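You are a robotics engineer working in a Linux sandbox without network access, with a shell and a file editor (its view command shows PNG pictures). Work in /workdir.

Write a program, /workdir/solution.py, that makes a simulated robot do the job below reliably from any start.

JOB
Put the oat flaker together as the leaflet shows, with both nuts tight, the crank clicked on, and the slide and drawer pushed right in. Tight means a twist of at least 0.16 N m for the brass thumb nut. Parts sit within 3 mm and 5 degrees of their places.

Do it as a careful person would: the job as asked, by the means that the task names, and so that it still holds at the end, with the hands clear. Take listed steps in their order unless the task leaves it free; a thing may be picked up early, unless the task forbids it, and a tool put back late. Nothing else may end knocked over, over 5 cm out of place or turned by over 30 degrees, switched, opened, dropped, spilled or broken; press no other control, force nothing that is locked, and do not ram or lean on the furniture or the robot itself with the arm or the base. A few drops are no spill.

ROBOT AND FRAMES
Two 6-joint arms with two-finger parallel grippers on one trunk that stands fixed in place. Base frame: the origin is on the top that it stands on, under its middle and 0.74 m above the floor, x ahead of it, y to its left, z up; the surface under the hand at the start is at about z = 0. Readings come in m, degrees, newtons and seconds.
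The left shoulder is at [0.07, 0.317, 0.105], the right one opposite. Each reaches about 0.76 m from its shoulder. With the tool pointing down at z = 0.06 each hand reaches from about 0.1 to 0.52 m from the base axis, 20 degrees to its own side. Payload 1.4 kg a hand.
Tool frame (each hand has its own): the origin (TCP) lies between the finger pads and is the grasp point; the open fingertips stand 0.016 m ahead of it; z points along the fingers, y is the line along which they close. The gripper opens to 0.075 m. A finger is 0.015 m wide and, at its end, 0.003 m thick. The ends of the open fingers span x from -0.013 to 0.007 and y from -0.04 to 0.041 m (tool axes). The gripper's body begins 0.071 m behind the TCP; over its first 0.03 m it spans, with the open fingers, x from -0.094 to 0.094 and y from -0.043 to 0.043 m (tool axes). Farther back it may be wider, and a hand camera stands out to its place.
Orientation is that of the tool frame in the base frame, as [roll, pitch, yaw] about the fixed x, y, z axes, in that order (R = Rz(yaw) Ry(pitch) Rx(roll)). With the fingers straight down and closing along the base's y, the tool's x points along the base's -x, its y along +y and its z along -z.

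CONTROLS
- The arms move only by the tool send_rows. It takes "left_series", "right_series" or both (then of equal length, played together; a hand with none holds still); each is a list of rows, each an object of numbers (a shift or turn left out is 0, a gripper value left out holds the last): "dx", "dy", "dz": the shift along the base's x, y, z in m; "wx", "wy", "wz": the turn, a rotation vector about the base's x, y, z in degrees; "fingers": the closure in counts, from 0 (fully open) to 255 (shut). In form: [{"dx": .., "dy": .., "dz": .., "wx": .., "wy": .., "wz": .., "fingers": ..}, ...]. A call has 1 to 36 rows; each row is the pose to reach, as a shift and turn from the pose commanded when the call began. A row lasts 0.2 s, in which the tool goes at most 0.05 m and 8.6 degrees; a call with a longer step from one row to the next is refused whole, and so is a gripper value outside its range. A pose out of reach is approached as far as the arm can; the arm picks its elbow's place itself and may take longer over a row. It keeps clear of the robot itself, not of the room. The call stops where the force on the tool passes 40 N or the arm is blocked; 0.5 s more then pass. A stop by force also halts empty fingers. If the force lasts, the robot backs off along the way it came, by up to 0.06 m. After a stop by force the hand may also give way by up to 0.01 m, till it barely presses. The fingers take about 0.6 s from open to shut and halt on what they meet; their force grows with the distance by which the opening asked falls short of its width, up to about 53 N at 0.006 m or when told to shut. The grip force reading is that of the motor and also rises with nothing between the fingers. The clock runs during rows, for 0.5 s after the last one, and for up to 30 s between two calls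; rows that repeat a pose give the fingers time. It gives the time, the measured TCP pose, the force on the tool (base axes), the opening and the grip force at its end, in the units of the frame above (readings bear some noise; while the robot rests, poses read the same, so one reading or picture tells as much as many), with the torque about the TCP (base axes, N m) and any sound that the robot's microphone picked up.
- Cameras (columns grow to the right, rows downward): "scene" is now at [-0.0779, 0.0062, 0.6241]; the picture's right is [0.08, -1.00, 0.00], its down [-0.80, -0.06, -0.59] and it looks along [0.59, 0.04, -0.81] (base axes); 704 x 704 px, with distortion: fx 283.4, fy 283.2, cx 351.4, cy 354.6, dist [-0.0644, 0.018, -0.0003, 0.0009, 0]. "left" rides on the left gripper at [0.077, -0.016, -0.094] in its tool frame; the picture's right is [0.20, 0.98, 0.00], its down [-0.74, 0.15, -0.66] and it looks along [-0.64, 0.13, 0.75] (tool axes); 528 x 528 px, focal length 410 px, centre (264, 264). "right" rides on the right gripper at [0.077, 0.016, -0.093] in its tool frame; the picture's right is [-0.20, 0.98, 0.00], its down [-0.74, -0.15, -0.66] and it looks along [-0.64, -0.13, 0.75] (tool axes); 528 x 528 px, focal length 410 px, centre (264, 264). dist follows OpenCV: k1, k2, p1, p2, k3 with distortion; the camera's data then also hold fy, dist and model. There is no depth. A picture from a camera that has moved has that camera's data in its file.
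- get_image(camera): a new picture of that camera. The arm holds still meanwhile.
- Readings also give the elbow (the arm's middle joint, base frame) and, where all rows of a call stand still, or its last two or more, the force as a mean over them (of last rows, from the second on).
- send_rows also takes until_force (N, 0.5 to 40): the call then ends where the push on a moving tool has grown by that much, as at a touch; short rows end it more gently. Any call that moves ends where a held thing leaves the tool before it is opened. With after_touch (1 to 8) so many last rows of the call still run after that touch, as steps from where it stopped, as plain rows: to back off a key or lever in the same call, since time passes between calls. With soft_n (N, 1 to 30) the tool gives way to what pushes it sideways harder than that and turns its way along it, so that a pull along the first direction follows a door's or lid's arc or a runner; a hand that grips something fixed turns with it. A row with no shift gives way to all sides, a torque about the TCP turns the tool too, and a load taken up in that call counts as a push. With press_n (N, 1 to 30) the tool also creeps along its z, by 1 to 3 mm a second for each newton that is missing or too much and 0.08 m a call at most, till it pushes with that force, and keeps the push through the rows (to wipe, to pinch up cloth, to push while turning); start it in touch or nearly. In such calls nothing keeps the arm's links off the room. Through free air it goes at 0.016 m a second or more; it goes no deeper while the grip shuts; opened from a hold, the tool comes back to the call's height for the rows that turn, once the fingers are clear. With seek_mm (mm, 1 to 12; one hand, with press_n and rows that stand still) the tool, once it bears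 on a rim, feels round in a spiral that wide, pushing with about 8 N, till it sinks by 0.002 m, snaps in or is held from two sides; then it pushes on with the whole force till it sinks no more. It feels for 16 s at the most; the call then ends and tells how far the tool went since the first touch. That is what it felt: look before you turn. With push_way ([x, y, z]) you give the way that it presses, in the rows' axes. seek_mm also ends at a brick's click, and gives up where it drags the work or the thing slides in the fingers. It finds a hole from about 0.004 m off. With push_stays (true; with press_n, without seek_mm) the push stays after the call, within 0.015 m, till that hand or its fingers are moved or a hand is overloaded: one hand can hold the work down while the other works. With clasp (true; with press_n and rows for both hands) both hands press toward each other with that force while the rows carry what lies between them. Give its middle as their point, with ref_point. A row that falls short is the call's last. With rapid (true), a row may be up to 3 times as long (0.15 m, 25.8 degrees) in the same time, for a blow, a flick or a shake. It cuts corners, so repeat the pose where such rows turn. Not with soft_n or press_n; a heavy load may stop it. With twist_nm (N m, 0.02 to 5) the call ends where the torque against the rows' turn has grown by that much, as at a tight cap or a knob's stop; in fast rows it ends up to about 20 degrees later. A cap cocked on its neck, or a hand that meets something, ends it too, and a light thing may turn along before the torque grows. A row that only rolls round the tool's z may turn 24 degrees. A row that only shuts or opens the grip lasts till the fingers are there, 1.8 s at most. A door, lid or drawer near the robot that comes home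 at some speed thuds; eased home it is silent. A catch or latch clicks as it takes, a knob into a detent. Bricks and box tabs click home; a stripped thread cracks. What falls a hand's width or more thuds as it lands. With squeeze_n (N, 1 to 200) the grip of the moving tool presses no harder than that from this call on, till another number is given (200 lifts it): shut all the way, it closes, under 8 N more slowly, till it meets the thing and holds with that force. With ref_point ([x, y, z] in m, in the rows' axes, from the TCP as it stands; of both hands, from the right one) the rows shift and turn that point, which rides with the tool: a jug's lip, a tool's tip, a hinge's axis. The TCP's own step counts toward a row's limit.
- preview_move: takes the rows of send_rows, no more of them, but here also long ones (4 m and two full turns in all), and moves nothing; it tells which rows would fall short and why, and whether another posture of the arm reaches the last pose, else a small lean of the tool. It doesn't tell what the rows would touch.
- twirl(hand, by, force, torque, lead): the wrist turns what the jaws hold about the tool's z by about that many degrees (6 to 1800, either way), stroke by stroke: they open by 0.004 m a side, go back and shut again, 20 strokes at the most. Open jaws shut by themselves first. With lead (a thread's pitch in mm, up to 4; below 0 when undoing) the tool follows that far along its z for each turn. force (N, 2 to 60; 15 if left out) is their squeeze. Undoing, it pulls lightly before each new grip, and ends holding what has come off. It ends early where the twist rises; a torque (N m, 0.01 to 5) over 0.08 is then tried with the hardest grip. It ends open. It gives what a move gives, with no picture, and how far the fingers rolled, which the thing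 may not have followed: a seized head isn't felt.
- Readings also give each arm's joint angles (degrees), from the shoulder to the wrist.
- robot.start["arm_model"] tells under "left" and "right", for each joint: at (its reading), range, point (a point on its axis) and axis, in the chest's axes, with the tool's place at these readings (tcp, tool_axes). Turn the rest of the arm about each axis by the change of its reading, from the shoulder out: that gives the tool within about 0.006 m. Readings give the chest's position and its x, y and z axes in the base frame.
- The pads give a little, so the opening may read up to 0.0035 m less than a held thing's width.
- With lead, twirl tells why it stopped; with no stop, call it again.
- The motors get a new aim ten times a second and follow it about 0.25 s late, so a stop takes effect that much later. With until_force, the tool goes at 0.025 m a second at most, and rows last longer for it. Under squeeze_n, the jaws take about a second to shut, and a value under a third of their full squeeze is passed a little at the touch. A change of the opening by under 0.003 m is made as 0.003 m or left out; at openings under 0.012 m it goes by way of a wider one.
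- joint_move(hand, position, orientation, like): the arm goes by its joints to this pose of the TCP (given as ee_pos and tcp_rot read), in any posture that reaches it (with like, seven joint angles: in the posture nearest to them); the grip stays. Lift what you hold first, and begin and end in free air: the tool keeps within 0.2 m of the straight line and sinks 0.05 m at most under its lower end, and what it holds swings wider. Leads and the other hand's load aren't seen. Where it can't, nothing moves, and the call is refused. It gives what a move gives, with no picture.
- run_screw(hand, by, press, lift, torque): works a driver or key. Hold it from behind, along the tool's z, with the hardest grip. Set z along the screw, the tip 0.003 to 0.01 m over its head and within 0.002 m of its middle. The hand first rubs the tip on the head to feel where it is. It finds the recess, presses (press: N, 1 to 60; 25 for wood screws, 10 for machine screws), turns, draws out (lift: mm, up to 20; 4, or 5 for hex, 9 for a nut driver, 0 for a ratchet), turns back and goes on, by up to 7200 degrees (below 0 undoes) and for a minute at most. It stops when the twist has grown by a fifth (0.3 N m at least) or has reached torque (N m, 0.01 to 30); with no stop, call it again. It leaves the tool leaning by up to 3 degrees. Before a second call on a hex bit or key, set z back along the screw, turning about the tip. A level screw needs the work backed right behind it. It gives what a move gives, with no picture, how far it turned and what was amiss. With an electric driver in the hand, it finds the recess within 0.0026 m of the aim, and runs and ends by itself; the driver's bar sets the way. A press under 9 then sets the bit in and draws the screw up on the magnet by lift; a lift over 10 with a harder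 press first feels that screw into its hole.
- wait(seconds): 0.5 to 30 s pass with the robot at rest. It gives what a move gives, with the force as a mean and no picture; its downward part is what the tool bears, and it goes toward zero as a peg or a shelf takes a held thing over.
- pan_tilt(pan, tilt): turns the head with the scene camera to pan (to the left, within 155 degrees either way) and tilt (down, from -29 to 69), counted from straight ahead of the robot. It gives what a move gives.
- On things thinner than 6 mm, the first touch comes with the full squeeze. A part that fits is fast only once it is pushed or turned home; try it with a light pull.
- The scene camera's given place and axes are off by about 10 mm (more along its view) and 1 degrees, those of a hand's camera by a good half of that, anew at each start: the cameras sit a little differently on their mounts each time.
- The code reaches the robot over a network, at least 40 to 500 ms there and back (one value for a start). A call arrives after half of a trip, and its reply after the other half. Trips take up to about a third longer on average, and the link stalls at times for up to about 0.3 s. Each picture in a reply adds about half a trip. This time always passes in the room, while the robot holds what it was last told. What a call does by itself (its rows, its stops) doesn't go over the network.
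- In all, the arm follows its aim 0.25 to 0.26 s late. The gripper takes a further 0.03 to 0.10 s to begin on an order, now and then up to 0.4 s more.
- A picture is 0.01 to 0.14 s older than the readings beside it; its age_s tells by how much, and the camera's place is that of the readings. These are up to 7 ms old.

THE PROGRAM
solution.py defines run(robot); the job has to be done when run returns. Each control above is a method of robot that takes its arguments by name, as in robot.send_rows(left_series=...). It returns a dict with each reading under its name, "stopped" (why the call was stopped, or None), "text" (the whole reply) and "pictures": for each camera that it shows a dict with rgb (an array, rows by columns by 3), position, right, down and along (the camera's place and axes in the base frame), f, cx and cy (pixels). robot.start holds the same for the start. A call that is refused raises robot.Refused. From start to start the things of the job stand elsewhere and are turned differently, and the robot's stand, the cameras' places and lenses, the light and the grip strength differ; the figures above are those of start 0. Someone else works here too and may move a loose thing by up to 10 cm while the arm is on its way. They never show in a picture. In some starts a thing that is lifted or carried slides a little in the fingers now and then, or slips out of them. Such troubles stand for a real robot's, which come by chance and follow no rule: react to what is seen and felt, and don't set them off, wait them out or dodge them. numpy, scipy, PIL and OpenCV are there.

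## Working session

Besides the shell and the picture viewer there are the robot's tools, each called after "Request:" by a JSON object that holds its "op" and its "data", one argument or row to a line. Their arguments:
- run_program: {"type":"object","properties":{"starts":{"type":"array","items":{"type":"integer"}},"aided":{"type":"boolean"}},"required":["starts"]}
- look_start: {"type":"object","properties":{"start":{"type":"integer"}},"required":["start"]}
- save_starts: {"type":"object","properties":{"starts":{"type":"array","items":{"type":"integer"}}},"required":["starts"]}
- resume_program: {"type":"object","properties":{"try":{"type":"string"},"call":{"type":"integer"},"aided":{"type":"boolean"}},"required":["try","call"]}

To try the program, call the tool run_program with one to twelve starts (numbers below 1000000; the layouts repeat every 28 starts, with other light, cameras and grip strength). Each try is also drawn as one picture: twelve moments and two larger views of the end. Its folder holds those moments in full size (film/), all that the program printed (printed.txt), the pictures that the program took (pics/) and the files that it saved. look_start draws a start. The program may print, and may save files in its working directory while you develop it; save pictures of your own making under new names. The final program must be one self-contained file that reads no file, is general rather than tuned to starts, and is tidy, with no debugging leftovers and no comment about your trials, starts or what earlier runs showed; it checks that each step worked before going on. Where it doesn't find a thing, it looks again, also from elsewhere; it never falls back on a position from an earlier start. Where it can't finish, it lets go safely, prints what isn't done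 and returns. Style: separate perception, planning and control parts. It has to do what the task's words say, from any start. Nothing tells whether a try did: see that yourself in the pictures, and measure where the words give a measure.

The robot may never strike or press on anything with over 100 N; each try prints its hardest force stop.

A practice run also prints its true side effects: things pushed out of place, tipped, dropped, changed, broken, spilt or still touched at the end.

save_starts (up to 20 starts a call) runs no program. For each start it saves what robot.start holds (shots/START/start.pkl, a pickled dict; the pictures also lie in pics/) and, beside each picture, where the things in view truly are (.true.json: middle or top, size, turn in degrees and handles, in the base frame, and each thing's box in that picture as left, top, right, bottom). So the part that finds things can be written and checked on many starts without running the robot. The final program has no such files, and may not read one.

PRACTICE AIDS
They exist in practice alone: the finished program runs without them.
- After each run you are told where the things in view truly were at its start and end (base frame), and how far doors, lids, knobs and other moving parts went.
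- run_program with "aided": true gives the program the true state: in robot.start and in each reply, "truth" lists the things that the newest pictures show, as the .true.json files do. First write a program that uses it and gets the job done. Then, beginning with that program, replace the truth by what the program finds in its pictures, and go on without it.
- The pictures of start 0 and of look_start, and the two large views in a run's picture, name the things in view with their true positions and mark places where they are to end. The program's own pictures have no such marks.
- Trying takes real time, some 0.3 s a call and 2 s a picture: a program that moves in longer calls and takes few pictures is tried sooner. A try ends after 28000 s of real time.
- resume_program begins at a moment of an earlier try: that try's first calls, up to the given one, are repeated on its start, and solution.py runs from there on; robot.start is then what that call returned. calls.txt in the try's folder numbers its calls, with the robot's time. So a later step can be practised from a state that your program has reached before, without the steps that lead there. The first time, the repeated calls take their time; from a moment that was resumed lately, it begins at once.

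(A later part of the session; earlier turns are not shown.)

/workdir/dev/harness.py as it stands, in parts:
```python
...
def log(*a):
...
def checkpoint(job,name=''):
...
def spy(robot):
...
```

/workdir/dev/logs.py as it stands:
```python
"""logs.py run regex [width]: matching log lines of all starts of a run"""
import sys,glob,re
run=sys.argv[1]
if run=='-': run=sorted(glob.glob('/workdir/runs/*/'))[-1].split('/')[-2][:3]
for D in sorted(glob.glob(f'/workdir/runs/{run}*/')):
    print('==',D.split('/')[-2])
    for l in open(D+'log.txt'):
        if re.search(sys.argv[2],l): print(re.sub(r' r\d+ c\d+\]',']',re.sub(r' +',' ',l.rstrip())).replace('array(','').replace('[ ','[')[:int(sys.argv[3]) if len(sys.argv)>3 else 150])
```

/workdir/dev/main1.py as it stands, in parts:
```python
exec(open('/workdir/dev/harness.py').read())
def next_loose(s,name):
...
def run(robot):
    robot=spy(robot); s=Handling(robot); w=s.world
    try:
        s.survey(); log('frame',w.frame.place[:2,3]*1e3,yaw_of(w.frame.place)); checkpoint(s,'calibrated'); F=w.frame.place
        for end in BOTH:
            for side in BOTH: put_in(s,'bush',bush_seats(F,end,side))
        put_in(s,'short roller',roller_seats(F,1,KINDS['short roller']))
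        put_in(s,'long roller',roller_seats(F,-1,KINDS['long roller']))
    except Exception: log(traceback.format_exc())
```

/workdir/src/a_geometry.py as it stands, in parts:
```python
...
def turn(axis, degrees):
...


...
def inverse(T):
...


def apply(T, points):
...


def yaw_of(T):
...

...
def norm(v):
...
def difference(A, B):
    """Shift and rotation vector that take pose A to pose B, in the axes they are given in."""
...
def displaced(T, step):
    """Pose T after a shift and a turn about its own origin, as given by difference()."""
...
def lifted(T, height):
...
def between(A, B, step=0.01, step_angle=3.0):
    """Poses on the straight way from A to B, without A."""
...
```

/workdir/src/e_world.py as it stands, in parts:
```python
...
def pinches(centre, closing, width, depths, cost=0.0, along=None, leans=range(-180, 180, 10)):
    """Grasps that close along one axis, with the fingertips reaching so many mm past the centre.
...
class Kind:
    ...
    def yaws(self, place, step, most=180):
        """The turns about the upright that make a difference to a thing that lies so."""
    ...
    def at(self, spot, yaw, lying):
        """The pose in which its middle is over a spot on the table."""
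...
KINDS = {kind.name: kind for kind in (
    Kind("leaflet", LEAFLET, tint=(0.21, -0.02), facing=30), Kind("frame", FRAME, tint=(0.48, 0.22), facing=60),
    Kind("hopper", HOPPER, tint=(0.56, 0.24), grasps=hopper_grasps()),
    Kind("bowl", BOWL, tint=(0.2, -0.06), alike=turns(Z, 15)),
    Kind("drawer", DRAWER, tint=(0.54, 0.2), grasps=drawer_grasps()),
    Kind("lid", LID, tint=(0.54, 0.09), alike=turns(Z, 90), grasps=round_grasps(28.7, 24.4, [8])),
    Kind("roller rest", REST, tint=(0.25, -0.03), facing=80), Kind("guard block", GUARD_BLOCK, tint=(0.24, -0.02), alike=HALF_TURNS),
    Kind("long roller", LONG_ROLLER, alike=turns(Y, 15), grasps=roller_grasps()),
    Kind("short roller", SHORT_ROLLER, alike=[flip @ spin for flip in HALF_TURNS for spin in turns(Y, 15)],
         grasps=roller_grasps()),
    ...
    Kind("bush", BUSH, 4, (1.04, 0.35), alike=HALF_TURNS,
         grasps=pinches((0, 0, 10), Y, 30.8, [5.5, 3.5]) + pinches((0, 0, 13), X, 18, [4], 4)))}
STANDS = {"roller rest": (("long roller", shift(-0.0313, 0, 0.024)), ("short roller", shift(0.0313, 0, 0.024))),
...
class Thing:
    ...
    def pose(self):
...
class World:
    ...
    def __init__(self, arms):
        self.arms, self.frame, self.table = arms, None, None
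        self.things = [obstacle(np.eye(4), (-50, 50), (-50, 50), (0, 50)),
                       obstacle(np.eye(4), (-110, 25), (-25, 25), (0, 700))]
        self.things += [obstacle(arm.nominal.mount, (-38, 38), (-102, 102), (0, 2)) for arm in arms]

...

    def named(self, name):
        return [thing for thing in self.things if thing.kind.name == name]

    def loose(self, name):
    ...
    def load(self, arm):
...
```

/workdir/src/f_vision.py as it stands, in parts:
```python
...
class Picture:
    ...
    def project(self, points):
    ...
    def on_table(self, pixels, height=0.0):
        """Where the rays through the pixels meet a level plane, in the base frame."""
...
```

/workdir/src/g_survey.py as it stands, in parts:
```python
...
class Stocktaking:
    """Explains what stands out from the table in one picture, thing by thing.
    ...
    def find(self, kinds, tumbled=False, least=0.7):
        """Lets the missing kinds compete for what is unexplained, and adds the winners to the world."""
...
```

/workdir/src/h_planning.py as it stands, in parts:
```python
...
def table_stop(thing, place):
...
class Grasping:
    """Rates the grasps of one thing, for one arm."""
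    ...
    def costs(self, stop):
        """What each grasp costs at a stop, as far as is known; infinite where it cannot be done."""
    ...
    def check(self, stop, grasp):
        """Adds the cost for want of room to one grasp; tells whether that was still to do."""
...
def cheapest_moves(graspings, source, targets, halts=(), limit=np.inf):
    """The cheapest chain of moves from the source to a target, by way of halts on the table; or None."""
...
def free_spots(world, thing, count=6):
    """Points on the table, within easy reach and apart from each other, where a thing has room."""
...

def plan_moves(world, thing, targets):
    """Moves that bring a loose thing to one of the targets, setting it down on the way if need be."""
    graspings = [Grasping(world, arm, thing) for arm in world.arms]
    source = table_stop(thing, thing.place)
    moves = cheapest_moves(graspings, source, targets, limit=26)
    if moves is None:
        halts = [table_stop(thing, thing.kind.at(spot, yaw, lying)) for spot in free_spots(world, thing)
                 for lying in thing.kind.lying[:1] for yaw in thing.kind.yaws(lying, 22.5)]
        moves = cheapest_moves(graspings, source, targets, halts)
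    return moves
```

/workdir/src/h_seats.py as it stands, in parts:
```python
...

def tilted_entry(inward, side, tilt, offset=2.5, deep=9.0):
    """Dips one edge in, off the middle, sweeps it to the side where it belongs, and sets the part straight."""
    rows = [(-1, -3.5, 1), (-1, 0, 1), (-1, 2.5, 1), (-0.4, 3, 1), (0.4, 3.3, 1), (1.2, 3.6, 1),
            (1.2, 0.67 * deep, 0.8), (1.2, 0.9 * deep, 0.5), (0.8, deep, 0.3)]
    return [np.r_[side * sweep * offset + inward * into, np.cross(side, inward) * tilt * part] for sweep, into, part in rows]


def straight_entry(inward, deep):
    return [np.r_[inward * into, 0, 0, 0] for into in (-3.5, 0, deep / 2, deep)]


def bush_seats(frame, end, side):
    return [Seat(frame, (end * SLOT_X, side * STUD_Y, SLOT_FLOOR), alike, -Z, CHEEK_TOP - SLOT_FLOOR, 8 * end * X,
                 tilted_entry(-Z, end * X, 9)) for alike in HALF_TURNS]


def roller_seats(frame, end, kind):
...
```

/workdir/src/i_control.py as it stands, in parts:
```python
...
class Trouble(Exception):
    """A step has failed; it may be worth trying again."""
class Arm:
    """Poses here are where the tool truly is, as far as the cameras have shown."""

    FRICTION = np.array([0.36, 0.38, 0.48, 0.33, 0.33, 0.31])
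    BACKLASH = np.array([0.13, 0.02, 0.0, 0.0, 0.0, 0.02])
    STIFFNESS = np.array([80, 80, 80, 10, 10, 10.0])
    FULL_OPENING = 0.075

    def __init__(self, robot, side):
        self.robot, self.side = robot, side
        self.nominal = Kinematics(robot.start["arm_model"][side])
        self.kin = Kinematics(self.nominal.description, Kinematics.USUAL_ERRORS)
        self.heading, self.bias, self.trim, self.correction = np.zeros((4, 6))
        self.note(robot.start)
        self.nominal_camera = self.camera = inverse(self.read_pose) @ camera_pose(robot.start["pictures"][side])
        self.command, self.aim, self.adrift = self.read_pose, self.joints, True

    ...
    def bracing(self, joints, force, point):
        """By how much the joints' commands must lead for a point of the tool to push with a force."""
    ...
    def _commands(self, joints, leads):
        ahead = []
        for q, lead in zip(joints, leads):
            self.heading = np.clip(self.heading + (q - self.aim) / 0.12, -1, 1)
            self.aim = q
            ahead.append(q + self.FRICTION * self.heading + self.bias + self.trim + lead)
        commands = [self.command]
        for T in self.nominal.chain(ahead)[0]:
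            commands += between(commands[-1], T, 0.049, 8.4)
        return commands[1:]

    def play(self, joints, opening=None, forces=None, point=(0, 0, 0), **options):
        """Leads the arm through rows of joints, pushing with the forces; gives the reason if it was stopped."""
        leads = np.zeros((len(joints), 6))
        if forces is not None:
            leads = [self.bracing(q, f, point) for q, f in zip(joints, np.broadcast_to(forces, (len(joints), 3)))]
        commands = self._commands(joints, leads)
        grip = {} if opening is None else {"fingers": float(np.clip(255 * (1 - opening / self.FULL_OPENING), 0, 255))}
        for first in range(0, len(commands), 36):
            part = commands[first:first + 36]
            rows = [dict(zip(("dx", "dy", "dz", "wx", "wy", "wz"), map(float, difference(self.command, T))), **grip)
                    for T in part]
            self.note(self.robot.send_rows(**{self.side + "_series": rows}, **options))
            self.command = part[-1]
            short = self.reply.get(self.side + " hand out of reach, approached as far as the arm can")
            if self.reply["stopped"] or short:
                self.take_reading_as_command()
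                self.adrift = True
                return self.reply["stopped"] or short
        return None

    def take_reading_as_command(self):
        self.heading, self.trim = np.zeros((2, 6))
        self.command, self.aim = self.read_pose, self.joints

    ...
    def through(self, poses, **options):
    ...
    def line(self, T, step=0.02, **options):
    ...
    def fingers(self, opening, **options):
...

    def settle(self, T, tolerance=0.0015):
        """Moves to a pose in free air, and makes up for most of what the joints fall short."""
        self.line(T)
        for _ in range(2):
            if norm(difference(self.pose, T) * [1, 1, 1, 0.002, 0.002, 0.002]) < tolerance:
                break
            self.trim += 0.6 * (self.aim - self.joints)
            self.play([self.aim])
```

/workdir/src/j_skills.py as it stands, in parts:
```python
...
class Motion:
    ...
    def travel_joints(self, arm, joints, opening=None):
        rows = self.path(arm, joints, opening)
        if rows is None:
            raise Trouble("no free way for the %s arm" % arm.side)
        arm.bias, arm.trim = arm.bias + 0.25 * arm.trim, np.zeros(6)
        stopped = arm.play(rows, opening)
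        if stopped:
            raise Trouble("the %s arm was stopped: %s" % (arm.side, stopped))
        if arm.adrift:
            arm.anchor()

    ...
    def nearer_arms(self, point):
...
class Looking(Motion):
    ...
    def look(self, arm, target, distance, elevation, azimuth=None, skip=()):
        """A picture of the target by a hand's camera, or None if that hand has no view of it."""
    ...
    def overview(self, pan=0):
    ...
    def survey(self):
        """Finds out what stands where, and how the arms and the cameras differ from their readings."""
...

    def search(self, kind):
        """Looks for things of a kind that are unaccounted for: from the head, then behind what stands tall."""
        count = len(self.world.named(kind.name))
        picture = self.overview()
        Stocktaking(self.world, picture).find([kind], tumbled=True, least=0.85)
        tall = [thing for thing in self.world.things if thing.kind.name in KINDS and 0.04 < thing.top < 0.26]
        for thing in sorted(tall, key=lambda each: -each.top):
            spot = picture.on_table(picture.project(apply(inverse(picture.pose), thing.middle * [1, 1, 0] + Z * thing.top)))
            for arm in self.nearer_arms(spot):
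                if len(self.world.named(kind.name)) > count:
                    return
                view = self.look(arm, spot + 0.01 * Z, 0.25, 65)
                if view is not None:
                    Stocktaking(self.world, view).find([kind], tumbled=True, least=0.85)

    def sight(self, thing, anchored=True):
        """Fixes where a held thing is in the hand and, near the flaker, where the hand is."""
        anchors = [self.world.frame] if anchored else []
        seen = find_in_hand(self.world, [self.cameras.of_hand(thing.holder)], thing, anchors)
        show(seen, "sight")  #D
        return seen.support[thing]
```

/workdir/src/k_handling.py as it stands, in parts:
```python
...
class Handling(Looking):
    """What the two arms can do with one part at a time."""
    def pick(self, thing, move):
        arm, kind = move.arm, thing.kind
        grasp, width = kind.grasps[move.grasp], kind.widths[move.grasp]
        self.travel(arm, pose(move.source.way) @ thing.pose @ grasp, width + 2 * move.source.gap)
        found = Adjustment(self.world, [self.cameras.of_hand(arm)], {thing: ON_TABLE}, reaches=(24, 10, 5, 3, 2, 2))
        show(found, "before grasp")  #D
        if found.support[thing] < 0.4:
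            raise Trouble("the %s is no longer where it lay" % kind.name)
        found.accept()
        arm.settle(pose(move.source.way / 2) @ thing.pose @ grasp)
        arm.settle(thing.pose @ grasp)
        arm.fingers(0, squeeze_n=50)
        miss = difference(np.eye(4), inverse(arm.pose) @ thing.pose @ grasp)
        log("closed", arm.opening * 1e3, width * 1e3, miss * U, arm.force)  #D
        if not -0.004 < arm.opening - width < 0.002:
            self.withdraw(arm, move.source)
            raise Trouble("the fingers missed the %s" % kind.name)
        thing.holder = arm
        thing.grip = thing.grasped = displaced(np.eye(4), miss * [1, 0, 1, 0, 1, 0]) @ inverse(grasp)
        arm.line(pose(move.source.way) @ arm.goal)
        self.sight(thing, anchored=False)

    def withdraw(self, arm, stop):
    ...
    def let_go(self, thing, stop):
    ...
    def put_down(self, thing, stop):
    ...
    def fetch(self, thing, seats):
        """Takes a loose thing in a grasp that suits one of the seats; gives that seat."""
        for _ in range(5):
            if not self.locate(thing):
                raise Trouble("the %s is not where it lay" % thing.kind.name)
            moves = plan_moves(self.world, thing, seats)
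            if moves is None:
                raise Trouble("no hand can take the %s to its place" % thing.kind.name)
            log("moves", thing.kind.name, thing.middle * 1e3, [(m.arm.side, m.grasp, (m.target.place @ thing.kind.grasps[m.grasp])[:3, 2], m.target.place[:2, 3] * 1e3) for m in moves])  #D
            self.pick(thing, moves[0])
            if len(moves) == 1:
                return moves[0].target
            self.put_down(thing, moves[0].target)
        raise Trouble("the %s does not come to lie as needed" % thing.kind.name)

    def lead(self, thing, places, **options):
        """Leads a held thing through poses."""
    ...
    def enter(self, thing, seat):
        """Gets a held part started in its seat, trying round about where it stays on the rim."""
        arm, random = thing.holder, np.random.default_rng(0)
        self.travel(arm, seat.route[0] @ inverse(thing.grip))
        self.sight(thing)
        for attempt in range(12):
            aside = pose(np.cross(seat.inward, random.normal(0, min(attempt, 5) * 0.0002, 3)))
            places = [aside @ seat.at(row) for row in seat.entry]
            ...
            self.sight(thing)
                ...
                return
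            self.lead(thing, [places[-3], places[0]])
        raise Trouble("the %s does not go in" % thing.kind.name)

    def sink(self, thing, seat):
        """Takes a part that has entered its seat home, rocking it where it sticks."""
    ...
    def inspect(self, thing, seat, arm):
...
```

```bash
cd /workdir
python - <<'E'
p='src/i_control.py'; s=open(p).read()
s=s.replace("FRICTION = np.array([0.36, 0.38, 0.48, 0.33, 0.33, 0.31])","FRICTION = np.array([0.27, 0.33, 0.44, 0.38, 0.32, 0.26])")
s=s.replace("self.heading, self.bias, self.trim, self.correction = np.zeros((4, 6))","self.heading, self.correction = np.zeros((2, 6))\n        self.weight, self.centre = 0.0, np.zeros(3)")
s=s.replace(" + self.bias + self.trim + lead"," + lead")
s=s.replace('''        leads = np.zeros((len(joints), 6))
        if forces is not None:
            leads = [self.bracing(q, f, point) for q, f in zip(joints, np.broadcast_to(forces, (len(joints), 3)))]
''','''        leads = np.zeros((len(joints), 6))
        if forces is not None:
            leads += [self.bracing(q, f, point) for q, f in zip(joints, np.broadcast_to(forces, (len(joints), 3)))]
        if self.weight:
            leads += [self.bracing(q, self.weight * Z, self.centre) for q in joints]
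''')
s=s.replace("self.heading, self.trim = np.zeros((2, 6))","self.heading = np.zeros(6)")
a=s.index("    def settle(")
s=s[:a]+'''    def settle(self, T, **options):
        """Moves straight to a pose, slowly at the end so that the joints do not overshoot."""
        step = difference(T, self.goal)
        length = max(norm(step[:3]), norm(step[3:]) / 400, 1e-6)
        left = [d for d in (0.0, 0.002, 0.005, 0.01, 0.018, *np.arange(0.03, length, 0.02)) if d < length]
        return self.through([displaced(T, step * d / length) for d in left[::-1]], **options)
'''
s=s.replace('''            if self.reply["stopped"] or short:
                self.take_reading_as_command()
                self.adrift = True
''','''            if self.reply["stopped"] or short:
                self.take_reading_as_command()
                self.adrift = True
''')
open(p,'w').write(s)

p='src/j_skills.py'; s=open(p).read()
s=s.replace("        arm.bias, arm.trim = arm.bias + 0.25 * arm.trim, np.zeros(6)\n","")
a=s.index("    def search("); b=s.index("    def sight(")
s=s[:a]+'''    def search(self, kind, last_seen=None):
        """Looks for a missing thing: where it was last seen, from the head, and behind what stands tall."""
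        count = len(self.world.named(kind.name))

        def found_in(picture):
            if picture is not None:
                Stocktaking(self.world, picture).find([kind], tumbled=True, least=0.9)
            return len(self.world.named(kind.name)) > count

        def found_near(spot):
            return any(found_in(self.look(arm, spot * [1, 1, 0] + 0.02 * Z, 0.28, 65)) for arm in self.nearer_arms(spot))

        picture = self.overview()
        if found_in(picture) or last_seen is not None and found_near(last_seen):
            return True
        tall = [thing for thing in self.world.things if thing.kind.name in KINDS and 0.04 < thing.top < 0.26]
        tops = [thing.middle * [1, 1, 0] + Z * thing.top for thing in sorted(tall, key=lambda each: -each.top)]
        return any(found_near(picture.on_table(picture.project(apply(inverse(picture.pose), top)))) for top in tops)

'''+s[b:]
open(p,'w').write(s)

p='src/e_world.py'; s=open(p).read()
s=s.replace("pinches((0, 0, 13), X, 18, [4], 4)))}","pinches((0, 0, 13), X, 19, [4], 4),\n         lying=[np.eye(4), turn(X, 180), turn(Y, 90), turn(X, 90)]))}")
s=s.replace('''    def named(self, name):''','''    def lose(self, thing):
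        """Strikes a thing off that is not where it was thought to be."""
        self.last_seen[thing.kind.name] = thing.middle
        self.things.remove(thing)

    def named(self, name):''').replace("self.arms, self.frame, self.table = arms, None, None","self.arms, self.frame, self.table, self.last_seen = arms, None, None, {}")
open(p,'w').write(s)

p='src/h_seats.py'; s=open(p).read()
a=s.index("def tilted_entry"); b=s.index("def straight_entry")
s=s[:a]+'''def slot_entry(inward, side, tilt, offset, weave):
    """Dips one edge into a slot, sweeps it to the wall on that side, weaves along it and sets the part straight."""
    rows = [(-offset, -4, 0, 1), (-offset, 0, 0, 1), (-offset, 2.6, 0, 1), (-offset / 2, 2.8, 0, 1), (0.5, 3, 0, 1),
            (3.5, 3.2, 0, 1), (4, 3.4, 0.6, 1), (4, 3.6, 1, 1), (4, 3.8, 0, 1), (4, 4, -1, 0.9), (4, 5, 0, 0.7),
            (4, 6.5, 0.4, 0.5), (3, 8.5, -0.3, 0.3), (2, 10.5, 0, 0.15)]
    across = np.cross(side, inward)
    return [np.r_[side * sweep + inward * into + across * weave * off, across * tilt * part] for sweep, into, off, part in rows]


'''+s[b:]
s=s.replace("tilted_entry(-Z, end * X, 9)","slot_entry(-Z, end * X, 18, 4.5, 5)")
open(p,'w').write(s)

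p='src/k_handling.py'; s=open(p).read()
s=s.replace('''        arm.settle(pose(move.source.way / 2) @ thing.pose @ grasp)
''','')
s=s.replace("arm.opening - width < 0.002","arm.opening - width < 0.003")
s=s.replace('''        arm.line(pose(move.source.way) @ arm.goal)
        self.sight(thing, anchored=False)
''','''        self.lead(thing, between(thing.pose, pose(move.source.way) @ thing.pose, 0.012))
        log("lifted", (arm.joints - arm.aim + arm.FRICTION * 0), arm.bracing(arm.aim, -Z, apply(thing.grip, thing.shape.middle)), arm.force)  #D
        self.sight(thing, anchored=False)
''')
s=s.replace('''                raise Trouble("the %s is not where it lay" % thing.kind.name)
''','''                self.world.lose(thing)
                raise Trouble("the %s is not where it lay" % thing.kind.name)
''')
s=s.replace("self.lead(thing, [places[-3], places[0]])","self.lead(thing, [pose(-0.006 * seat.inward) @ places[-2], pose(-0.006 * seat.inward) @ places[0]])")
s+='''
    def recover(self):
        """After a failed step, sets down what the hands still hold and leaves them open in free air."""
        for arm in self.arms:
            thing = self.world.load(arm)
            if thing and arm.opening < 0.0015 + 0.3 * thing.kind.widths.min() or thing and "left the tool" in arm.reply["text"]:
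                self.world.lose(thing)
                arm.fingers(0.01)
            elif thing:
                arm.line(lifted(arm.goal, 0.02))
                self.set_aside(thing)

    def set_aside(self, thing):
        arm = thing.holder
        grasping = Grasping(self.world, arm, thing)
        grasp = int(np.argmin(np.abs(thing.kind.grasps - inverse(thing.grip)).sum(axis=(1, 2))))
        for stop in sorted(table_halts(self.world, thing), key=lambda each: grasping.costs(each)[grasp]):
            grasping.check(stop, grasp)
            if np.isfinite(grasping.costs(stop)[grasp]):
                return self.put_down(thing, stop)
        raise Trouble("there is no room to put the %s down" % thing.kind.name)

    def next_loose(self, name):
        if not self.world.loose(name) and not self.search(KINDS[name], self.world.last_seen.get(name)):
            raise Trouble("no %s is to be found" % name)
        return min(self.world.loose(name), key=lambda thing: norm(thing.middle - self.world.frame.middle))
'''
open(p,'w').write(s)
p='src/h_planning.py'; s=open(p).read()
a=s.index("        halts = [table_stop"); b=s.index("        moves = cheapest_moves(graspings, source, targets, halts)")
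s=s[:a]+s[b:].replace("targets, halts)","targets, table_halts(world, thing))")
s=s.replace('''def plan_moves(''','''def table_halts(world, thing):
    kind = thing.kind
    return [table_stop(thing, kind.at(spot, yaw, lying)) for spot in free_spots(world, thing)
            for lying in kind.lying[:1] for yaw in kind.yaws(lying, 22.5)]


def plan_moves(''')
open(p,'w').write(s)
E
cat > dev/exp1.py <<'E'
exec(open('/workdir/dev/harness.py').read())
def put_in(s,name,seats):
    for _ in range(4):
        try:
            th=s.next_loose(name); seat=s.fetch(th,seats); a=th.holder
            s.enter(th,seat); s.sink(th,seat); s.let_go(th,seat); s.inspect(th,seat,a); checkpoint(s,name); return
        except Trouble as e:
            log('TROUBLE',e); s.recover()
    raise Trouble('gave up')
def run(robot):
    robot=spy(robot); s=Handling(robot); w=s.world
    try:
        s.survey(); log('frame',w.frame.place[:2,3]*1e3,yaw_of(w.frame.place)); checkpoint(s,'calibrated'); F=w.frame.place
        for end in BOTH:
            for side in BOTH: put_in(s,'bush',bush_seats(F,end,side))
        put_in(s,'short roller',roller_seats(F,1,KINDS['short roller']))
        put_in(s,'long roller',roller_seats(F,-1,KINDS['long roller']))
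    except Exception: log(traceback.format_exc())
E
cd /tmp && python -c "exec(open('/workdir/dev/harness.py').read())"
```

```text
(no output)
```

Request:
{"op": "run_program", "data": {
  "starts": [0,7,16,21]
}}

```text
start 0: the program ran to its end; ended at 150 s after 72 calls; force stops 0; side effects: none; picture: runs/017_start0/film.png
truly, at the start (base frame, m): bronze bush middle [0.239, 0.005, 0.011], turned -32.0 degrees; bronze bush middle [0.336, 0.433, 0.011], turned -167.0 degrees; bronze bush middle [0.25, 0.19, 0.011], turned -81.0 degrees; bronze bush middle [0.273, 0.601, 0.011], turned -26.0 degrees; long roller middle [0.386, 0.261, 0.024], turned -168.0 degrees; short roller middle [0.446, 0.28, 0.024], turned 12.0 degrees; clear guard middle [0.22, 0.431, 0.035], turned -99.0 degrees; bearing clamp middle [0.472, 0.466, 0.012], turned -42.0 degrees; clear guard middle [0.267, 0.423, 0.035], turned -99.0 degrees; bearing clamp middle [0.296, 0.317, 0.012], turned 73.0 degrees; oat hopper middle [0.539, 0.021, 0.056], turned -166.0 degrees; feed slide middle [0.234, -0.181, 0.009], turned 147.0 degrees; hopper lid middle [0.536, -0.271, 0.02], turned -86.0 degrees; flake drawer middle [0.227, -0.362, 0.029], turned 21.0 degrees; brass thumb nut middle [0.119, -0.019, 0.008], turned 84.0 degrees; brass thumb nut middle [0.139, -0.115, 0.008], turned 13.0 degrees
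truly, at the end (base frame, m): bronze bush middle [0.366, 0.101, 0.119], turned 90.0 degrees; bronze bush middle [0.336, 0.433, 0.011], turned -167.0 degrees; bronze bush middle [0.25, 0.19, 0.011], turned -81.0 degrees; long roller middle [0.386, 0.261, 0.024], turned -168.0 degrees; short roller middle [0.446, 0.28, 0.024], turned 12.0 degrees; clear guard middle [0.22, 0.431, 0.035], turned -99.0 degrees; bearing clamp middle [0.472, 0.466, 0.012], turned -42.0 degrees; clear guard middle [0.267, 0.423, 0.035], turned -99.0 degrees; bearing clamp middle [0.296, 0.317, 0.012], turned 73.0 degrees; oat hopper middle [0.539, 0.021, 0.056], turned -166.0 degrees; feed slide middle [0.234, -0.181, 0.009], turned 147.0 degrees; hopper lid middle [0.536, -0.271, 0.02], turned -86.0 degrees; flake drawer middle [0.227, -0.362, 0.029], turned 21.0 degrees; brass thumb nut middle [0.119, -0.019, 0.008], turned 84.0 degrees; brass thumb nut middle [0.139, -0.115, 0.008], turned 13.0 degrees; flaker crank middle [0.463, -0.117, 0.01], turned -9.0 degrees

start 7: the program ran to its end; ended at 123 s after 61 calls; force stops 0; side effects: none; picture: runs/017_start7/film.png
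truly, at the start (base frame, m): bronze bush middle [0.098, 0.179, 0.011], turned 100.0 degrees; bronze bush middle [0.566, -0.071, 0.011], turned 136.0 degrees; bronze bush middle [0.476, -0.144, 0.011], turned -36.0 degrees; bronze bush middle [0.179, 0.03, 0.011], turned -70.0 degrees; long roller middle [0.406, 0.099, 0.024], turned 155.0 degrees; short roller middle [0.465, 0.079, 0.024], turned -25.0 degrees; clear guard middle [0.28, 0.26, 0.035], turned -66.0 degrees; bearing clamp middle [0.446, 0.295, 0.012], turned -116.0 degrees; clear guard middle [0.324, 0.28, 0.035], turned -66.0 degrees; bearing clamp middle [0.188, 0.142, 0.012], turned -34.0 degrees; oat hopper middle [0.573, -0.315, 0.056], turned -139.0 degrees; feed slide middle [0.3, -0.378, 0.009], turned -65.0 degrees; hopper lid middle [0.464, -0.536, 0.02], turned -58.0 degrees; flake drawer middle [0.193, -0.555, 0.029], turned 34.0 degrees; brass thumb nut middle [0.246, -0.184, 0.008], turned -26.0 degrees; brass thumb nut middle [0.277, -0.256, 0.008], turned 108.0 degrees
truly, at the end (base frame, m): bronze bush middle [0.098, 0.179, 0.011], turned 100.0 degrees; bronze bush middle [0.566, -0.071, 0.011], turned 136.0 degrees; bronze bush middle [0.365, -0.049, 0.119], turned -90.0 degrees; bronze bush middle [0.179, 0.03, 0.011], turned -70.0 degrees; long roller middle [0.406, 0.099, 0.024], turned 155.0 degrees; short roller middle [0.465, 0.079, 0.024], turned -25.0 degrees; clear guard middle [0.28, 0.26, 0.035], turned -66.0 degrees; bearing clamp middle [0.446, 0.295, 0.012], turned -116.0 degrees; clear guard middle [0.324, 0.28, 0.035], turned -66.0 degrees; bearing clamp middle [0.188, 0.142, 0.012], turned -34.0 degrees; oat hopper middle [0.573, -0.315, 0.056], turned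 -139.0 degrees; feed slide middle [0.3, -0.378, 0.009], turned -65.0 degrees; flake drawer middle [0.193, -0.555, 0.029], turned 34.0 degrees; brass thumb nut middle [0.246, -0.184, 0.008], turned -26.0 degrees; brass thumb nut middle [0.277, -0.256, 0.008], turned 108.0 degrees; flaker crank middle [0.399, -0.271, 0.01], turned 3.0 degrees

start 16: the program ran to its end; ended at 126 s after 58 calls; force stops 0; side effects: none; picture: runs/017_start16/film.png
truly, at the start (base frame, m): bronze bush middle [0.162, 0.149, 0.011], turned 32.0 degrees; bronze bush middle [0.254, 0.206, 0.011], turned -108.0 degrees; bronze bush middle [0.468, 0.038, 0.011], turned 79.0 degrees; bronze bush middle [0.457, 0.405, 0.011], turned -159.0 degrees; long roller middle [0.434, 0.17, 0.024], turned -169.0 degrees; short roller middle [0.494, 0.188, 0.024], turned 11.0 degrees; clear guard middle [0.354, 0.324, 0.035], turned -90.0 degrees; bearing clamp middle [0.259, 0.35, 0.012], turned 135.0 degrees; clear guard middle [0.402, 0.324, 0.035], turned -90.0 degrees; oat hopper middle [0.461, -0.175, 0.056], turned -173.0 degrees; feed slide middle [0.321, -0.31, 0.009], turned 51.0 degrees; hopper lid middle [0.563, -0.343, 0.02], turned -79.0 degrees; flake drawer middle [0.283, -0.439, 0.029], turned -98.0 degrees; brass thumb nut middle [0.191, -0.179, 0.008], turned 128.0 degrees; brass thumb nut middle [0.164, -0.232, 0.008], turned -99.0 degrees; flaker crank middle [0.307, -0.202, 0.01], turned 3.0 degrees
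truly, at the end (base frame, m): bronze bush middle [0.162, 0.149, 0.011], turned 32.0 degrees; bronze bush middle [0.365, 0.051, 0.119], turned -90.0 degrees; bronze bush middle [0.468, 0.038, 0.011], turned 79.0 degrees; bronze bush middle [0.457, 0.405, 0.011], turned -159.0 degrees; long roller middle [0.434, 0.17, 0.024], turned -169.0 degrees; short roller middle [0.494, 0.188, 0.024], turned 11.0 degrees; clear guard middle [0.354, 0.324, 0.035], turned -90.0 degrees; bearing clamp middle [0.259, 0.35, 0.012], turned 135.0 degrees; clear guard middle [0.402, 0.324, 0.035], turned -90.0 degrees; oat hopper middle [0.461, -0.175, 0.056], turned -173.0 degrees; feed slide middle [0.321, -0.31, 0.009], turned 51.0 degrees; hopper lid middle [0.563, -0.343, 0.02], turned -79.0 degrees; flake drawer middle [0.283, -0.439, 0.029], turned -98.0 degrees; brass thumb nut middle [0.191, -0.179, 0.008], turned 128.0 degrees; brass thumb nut middle [0.164, -0.232, 0.008], turned -99.0 degrees; flaker crank middle [0.307, -0.202, 0.01], turned 3.0 degrees

start 21: the program ran to its end; ended at 167 s after 70 calls; force stops 0; side effects: none; picture: runs/017_start21/film.png
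truly, at the start (base frame, m): bronze bush middle [0.487, -0.014, 0.011], turned -85.0 degrees; bronze bush middle [0.24, 0.11, 0.011], turned 73.0 degrees; bronze bush middle [0.417, 0.467, 0.011], turned 54.0 degrees; long roller middle [0.432, 0.24, 0.024], turned 163.0 degrees; short roller middle [0.494, 0.228, 0.024], turned -17.0 degrees; clear guard middle [0.246, 0.376, 0.035], turned -60.0 degrees; bearing clamp middle [0.251, 0.516, 0.012], turned 118.0 degrees; clear guard middle [0.287, 0.4, 0.035], turned -60.0 degrees; bearing clamp middle [0.267, 0.193, 0.012], turned -168.0 degrees; oat hopper middle [0.545, -0.133, 0.056], turned -166.0 degrees; feed slide middle [0.329, -0.277, 0.009], turned 106.0 degrees; hopper lid middle [0.592, -0.349, 0.02], turned -12.0 degrees; flake drawer middle [0.23, -0.41, 0.029], turned -67.0 degrees; brass thumb nut middle [0.163, -0.032, 0.008], turned -28.0 degrees; brass thumb nut middle [0.191, -0.159, 0.008], turned -112.0 degrees; flaker crank middle [0.281, -0.168, 0.01], turned -25.0 degrees
truly, at the end (base frame, m): bronze bush middle [0.365, 0.051, 0.119], turned -90.0 degrees; bronze bush middle [0.24, 0.11, 0.011], turned 73.0 degrees; bronze bush middle [0.417, 0.467, 0.011], turned 54.0 degrees; long roller middle [0.432, 0.24, 0.024], turned 163.0 degrees; short roller middle [0.494, 0.228, 0.024], turned -17.0 degrees; clear guard middle [0.246, 0.376, 0.035], turned -60.0 degrees; clear guard middle [0.287, 0.4, 0.035], turned -60.0 degrees; bearing clamp middle [0.267, 0.193, 0.012], turned -168.0 degrees; oat hopper middle [0.545, -0.133, 0.056], turned -166.0 degrees; feed slide middle [0.329, -0.277, 0.009], turned 106.0 degrees; hopper lid middle [0.592, -0.349, 0.02], turned -12.0 degrees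; flake drawer middle [0.23, -0.41, 0.029], turned -67.0 degrees; brass thumb nut middle [0.163, -0.032, 0.008], turned -28.0 degrees; brass thumb nut middle [0.191, -0.159, 0.008], turned -112.0 degrees; flaker crank middle [0.281, -0.168, 0.01], turned -25.0 degrees; roller rest middle [0.464, 0.237, 0.012], turned -107.0 degrees
```

```bash
cd /workdir && python dev/logs.py - 'entered|sunk|TROUBLE|Error|found|call ' 110 | grep -v 'bowl'
```

```text
== 017_start0
[67 146s] entered 0 short -4.5 [-1.95 0.18 -4.35 0.39 0.9 0.01] [2.2 -1.6 0.8]
[68 147s] sunk 0 short 0.6 [0.46 -0.18 0.65 -0.24 0.06 0.01] [1.9 -2.2 3.5]
[72 150s] Traceback (most recent call last):
TypeError: 'function' object is not iterable
== 017_start16
[8 19s] found bush 0.91 [460.95 414.46 10.55]
[53 120s] entered 0 short -3.8 [0.51 0.81 -3.81 0.17 0.24 0.16] [0.3 1.4 -2.4]
[54 122s] sunk 0 short -0.7 [2.5 0.52 -0.73 0.37 -0.54 0.16] [2.3 -1.3 3.4]
[58 126s] Traceback (most recent call last):
TypeError: 'function' object is not iterable
== 017_start21
[65 161s] entered 0 short -2.7 [0.35 0.04 -2.58 0.12 0.54 0.29] [3.3 -2.4 0.9]
[66 162s] sunk 0 short 0.1 [2.98 -0.53 0.04 -0.22 -0.52 0.43] [0.9 -2. 4.9]
[70 166s] Traceback (most recent call last):
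TypeError: 'function' object is not iterable
== 017_start7
[8 18s] found bush 0.94 [475.99 -143.45 10.55]
[56 118s] entered 0 short -3.3 [-0.4 -0.59 -3.26 -0.36 0.43 0.04] [3. 2.4 1.7]
[57 120s] sunk 0 short -0.8 [1.56 -0.81 -0.78 0.04 -0.15 -0.19] [3.2 2.1 4.2]
[61 123s] Traceback (most recent call last):
TypeError: 'function' object is not iterable
```

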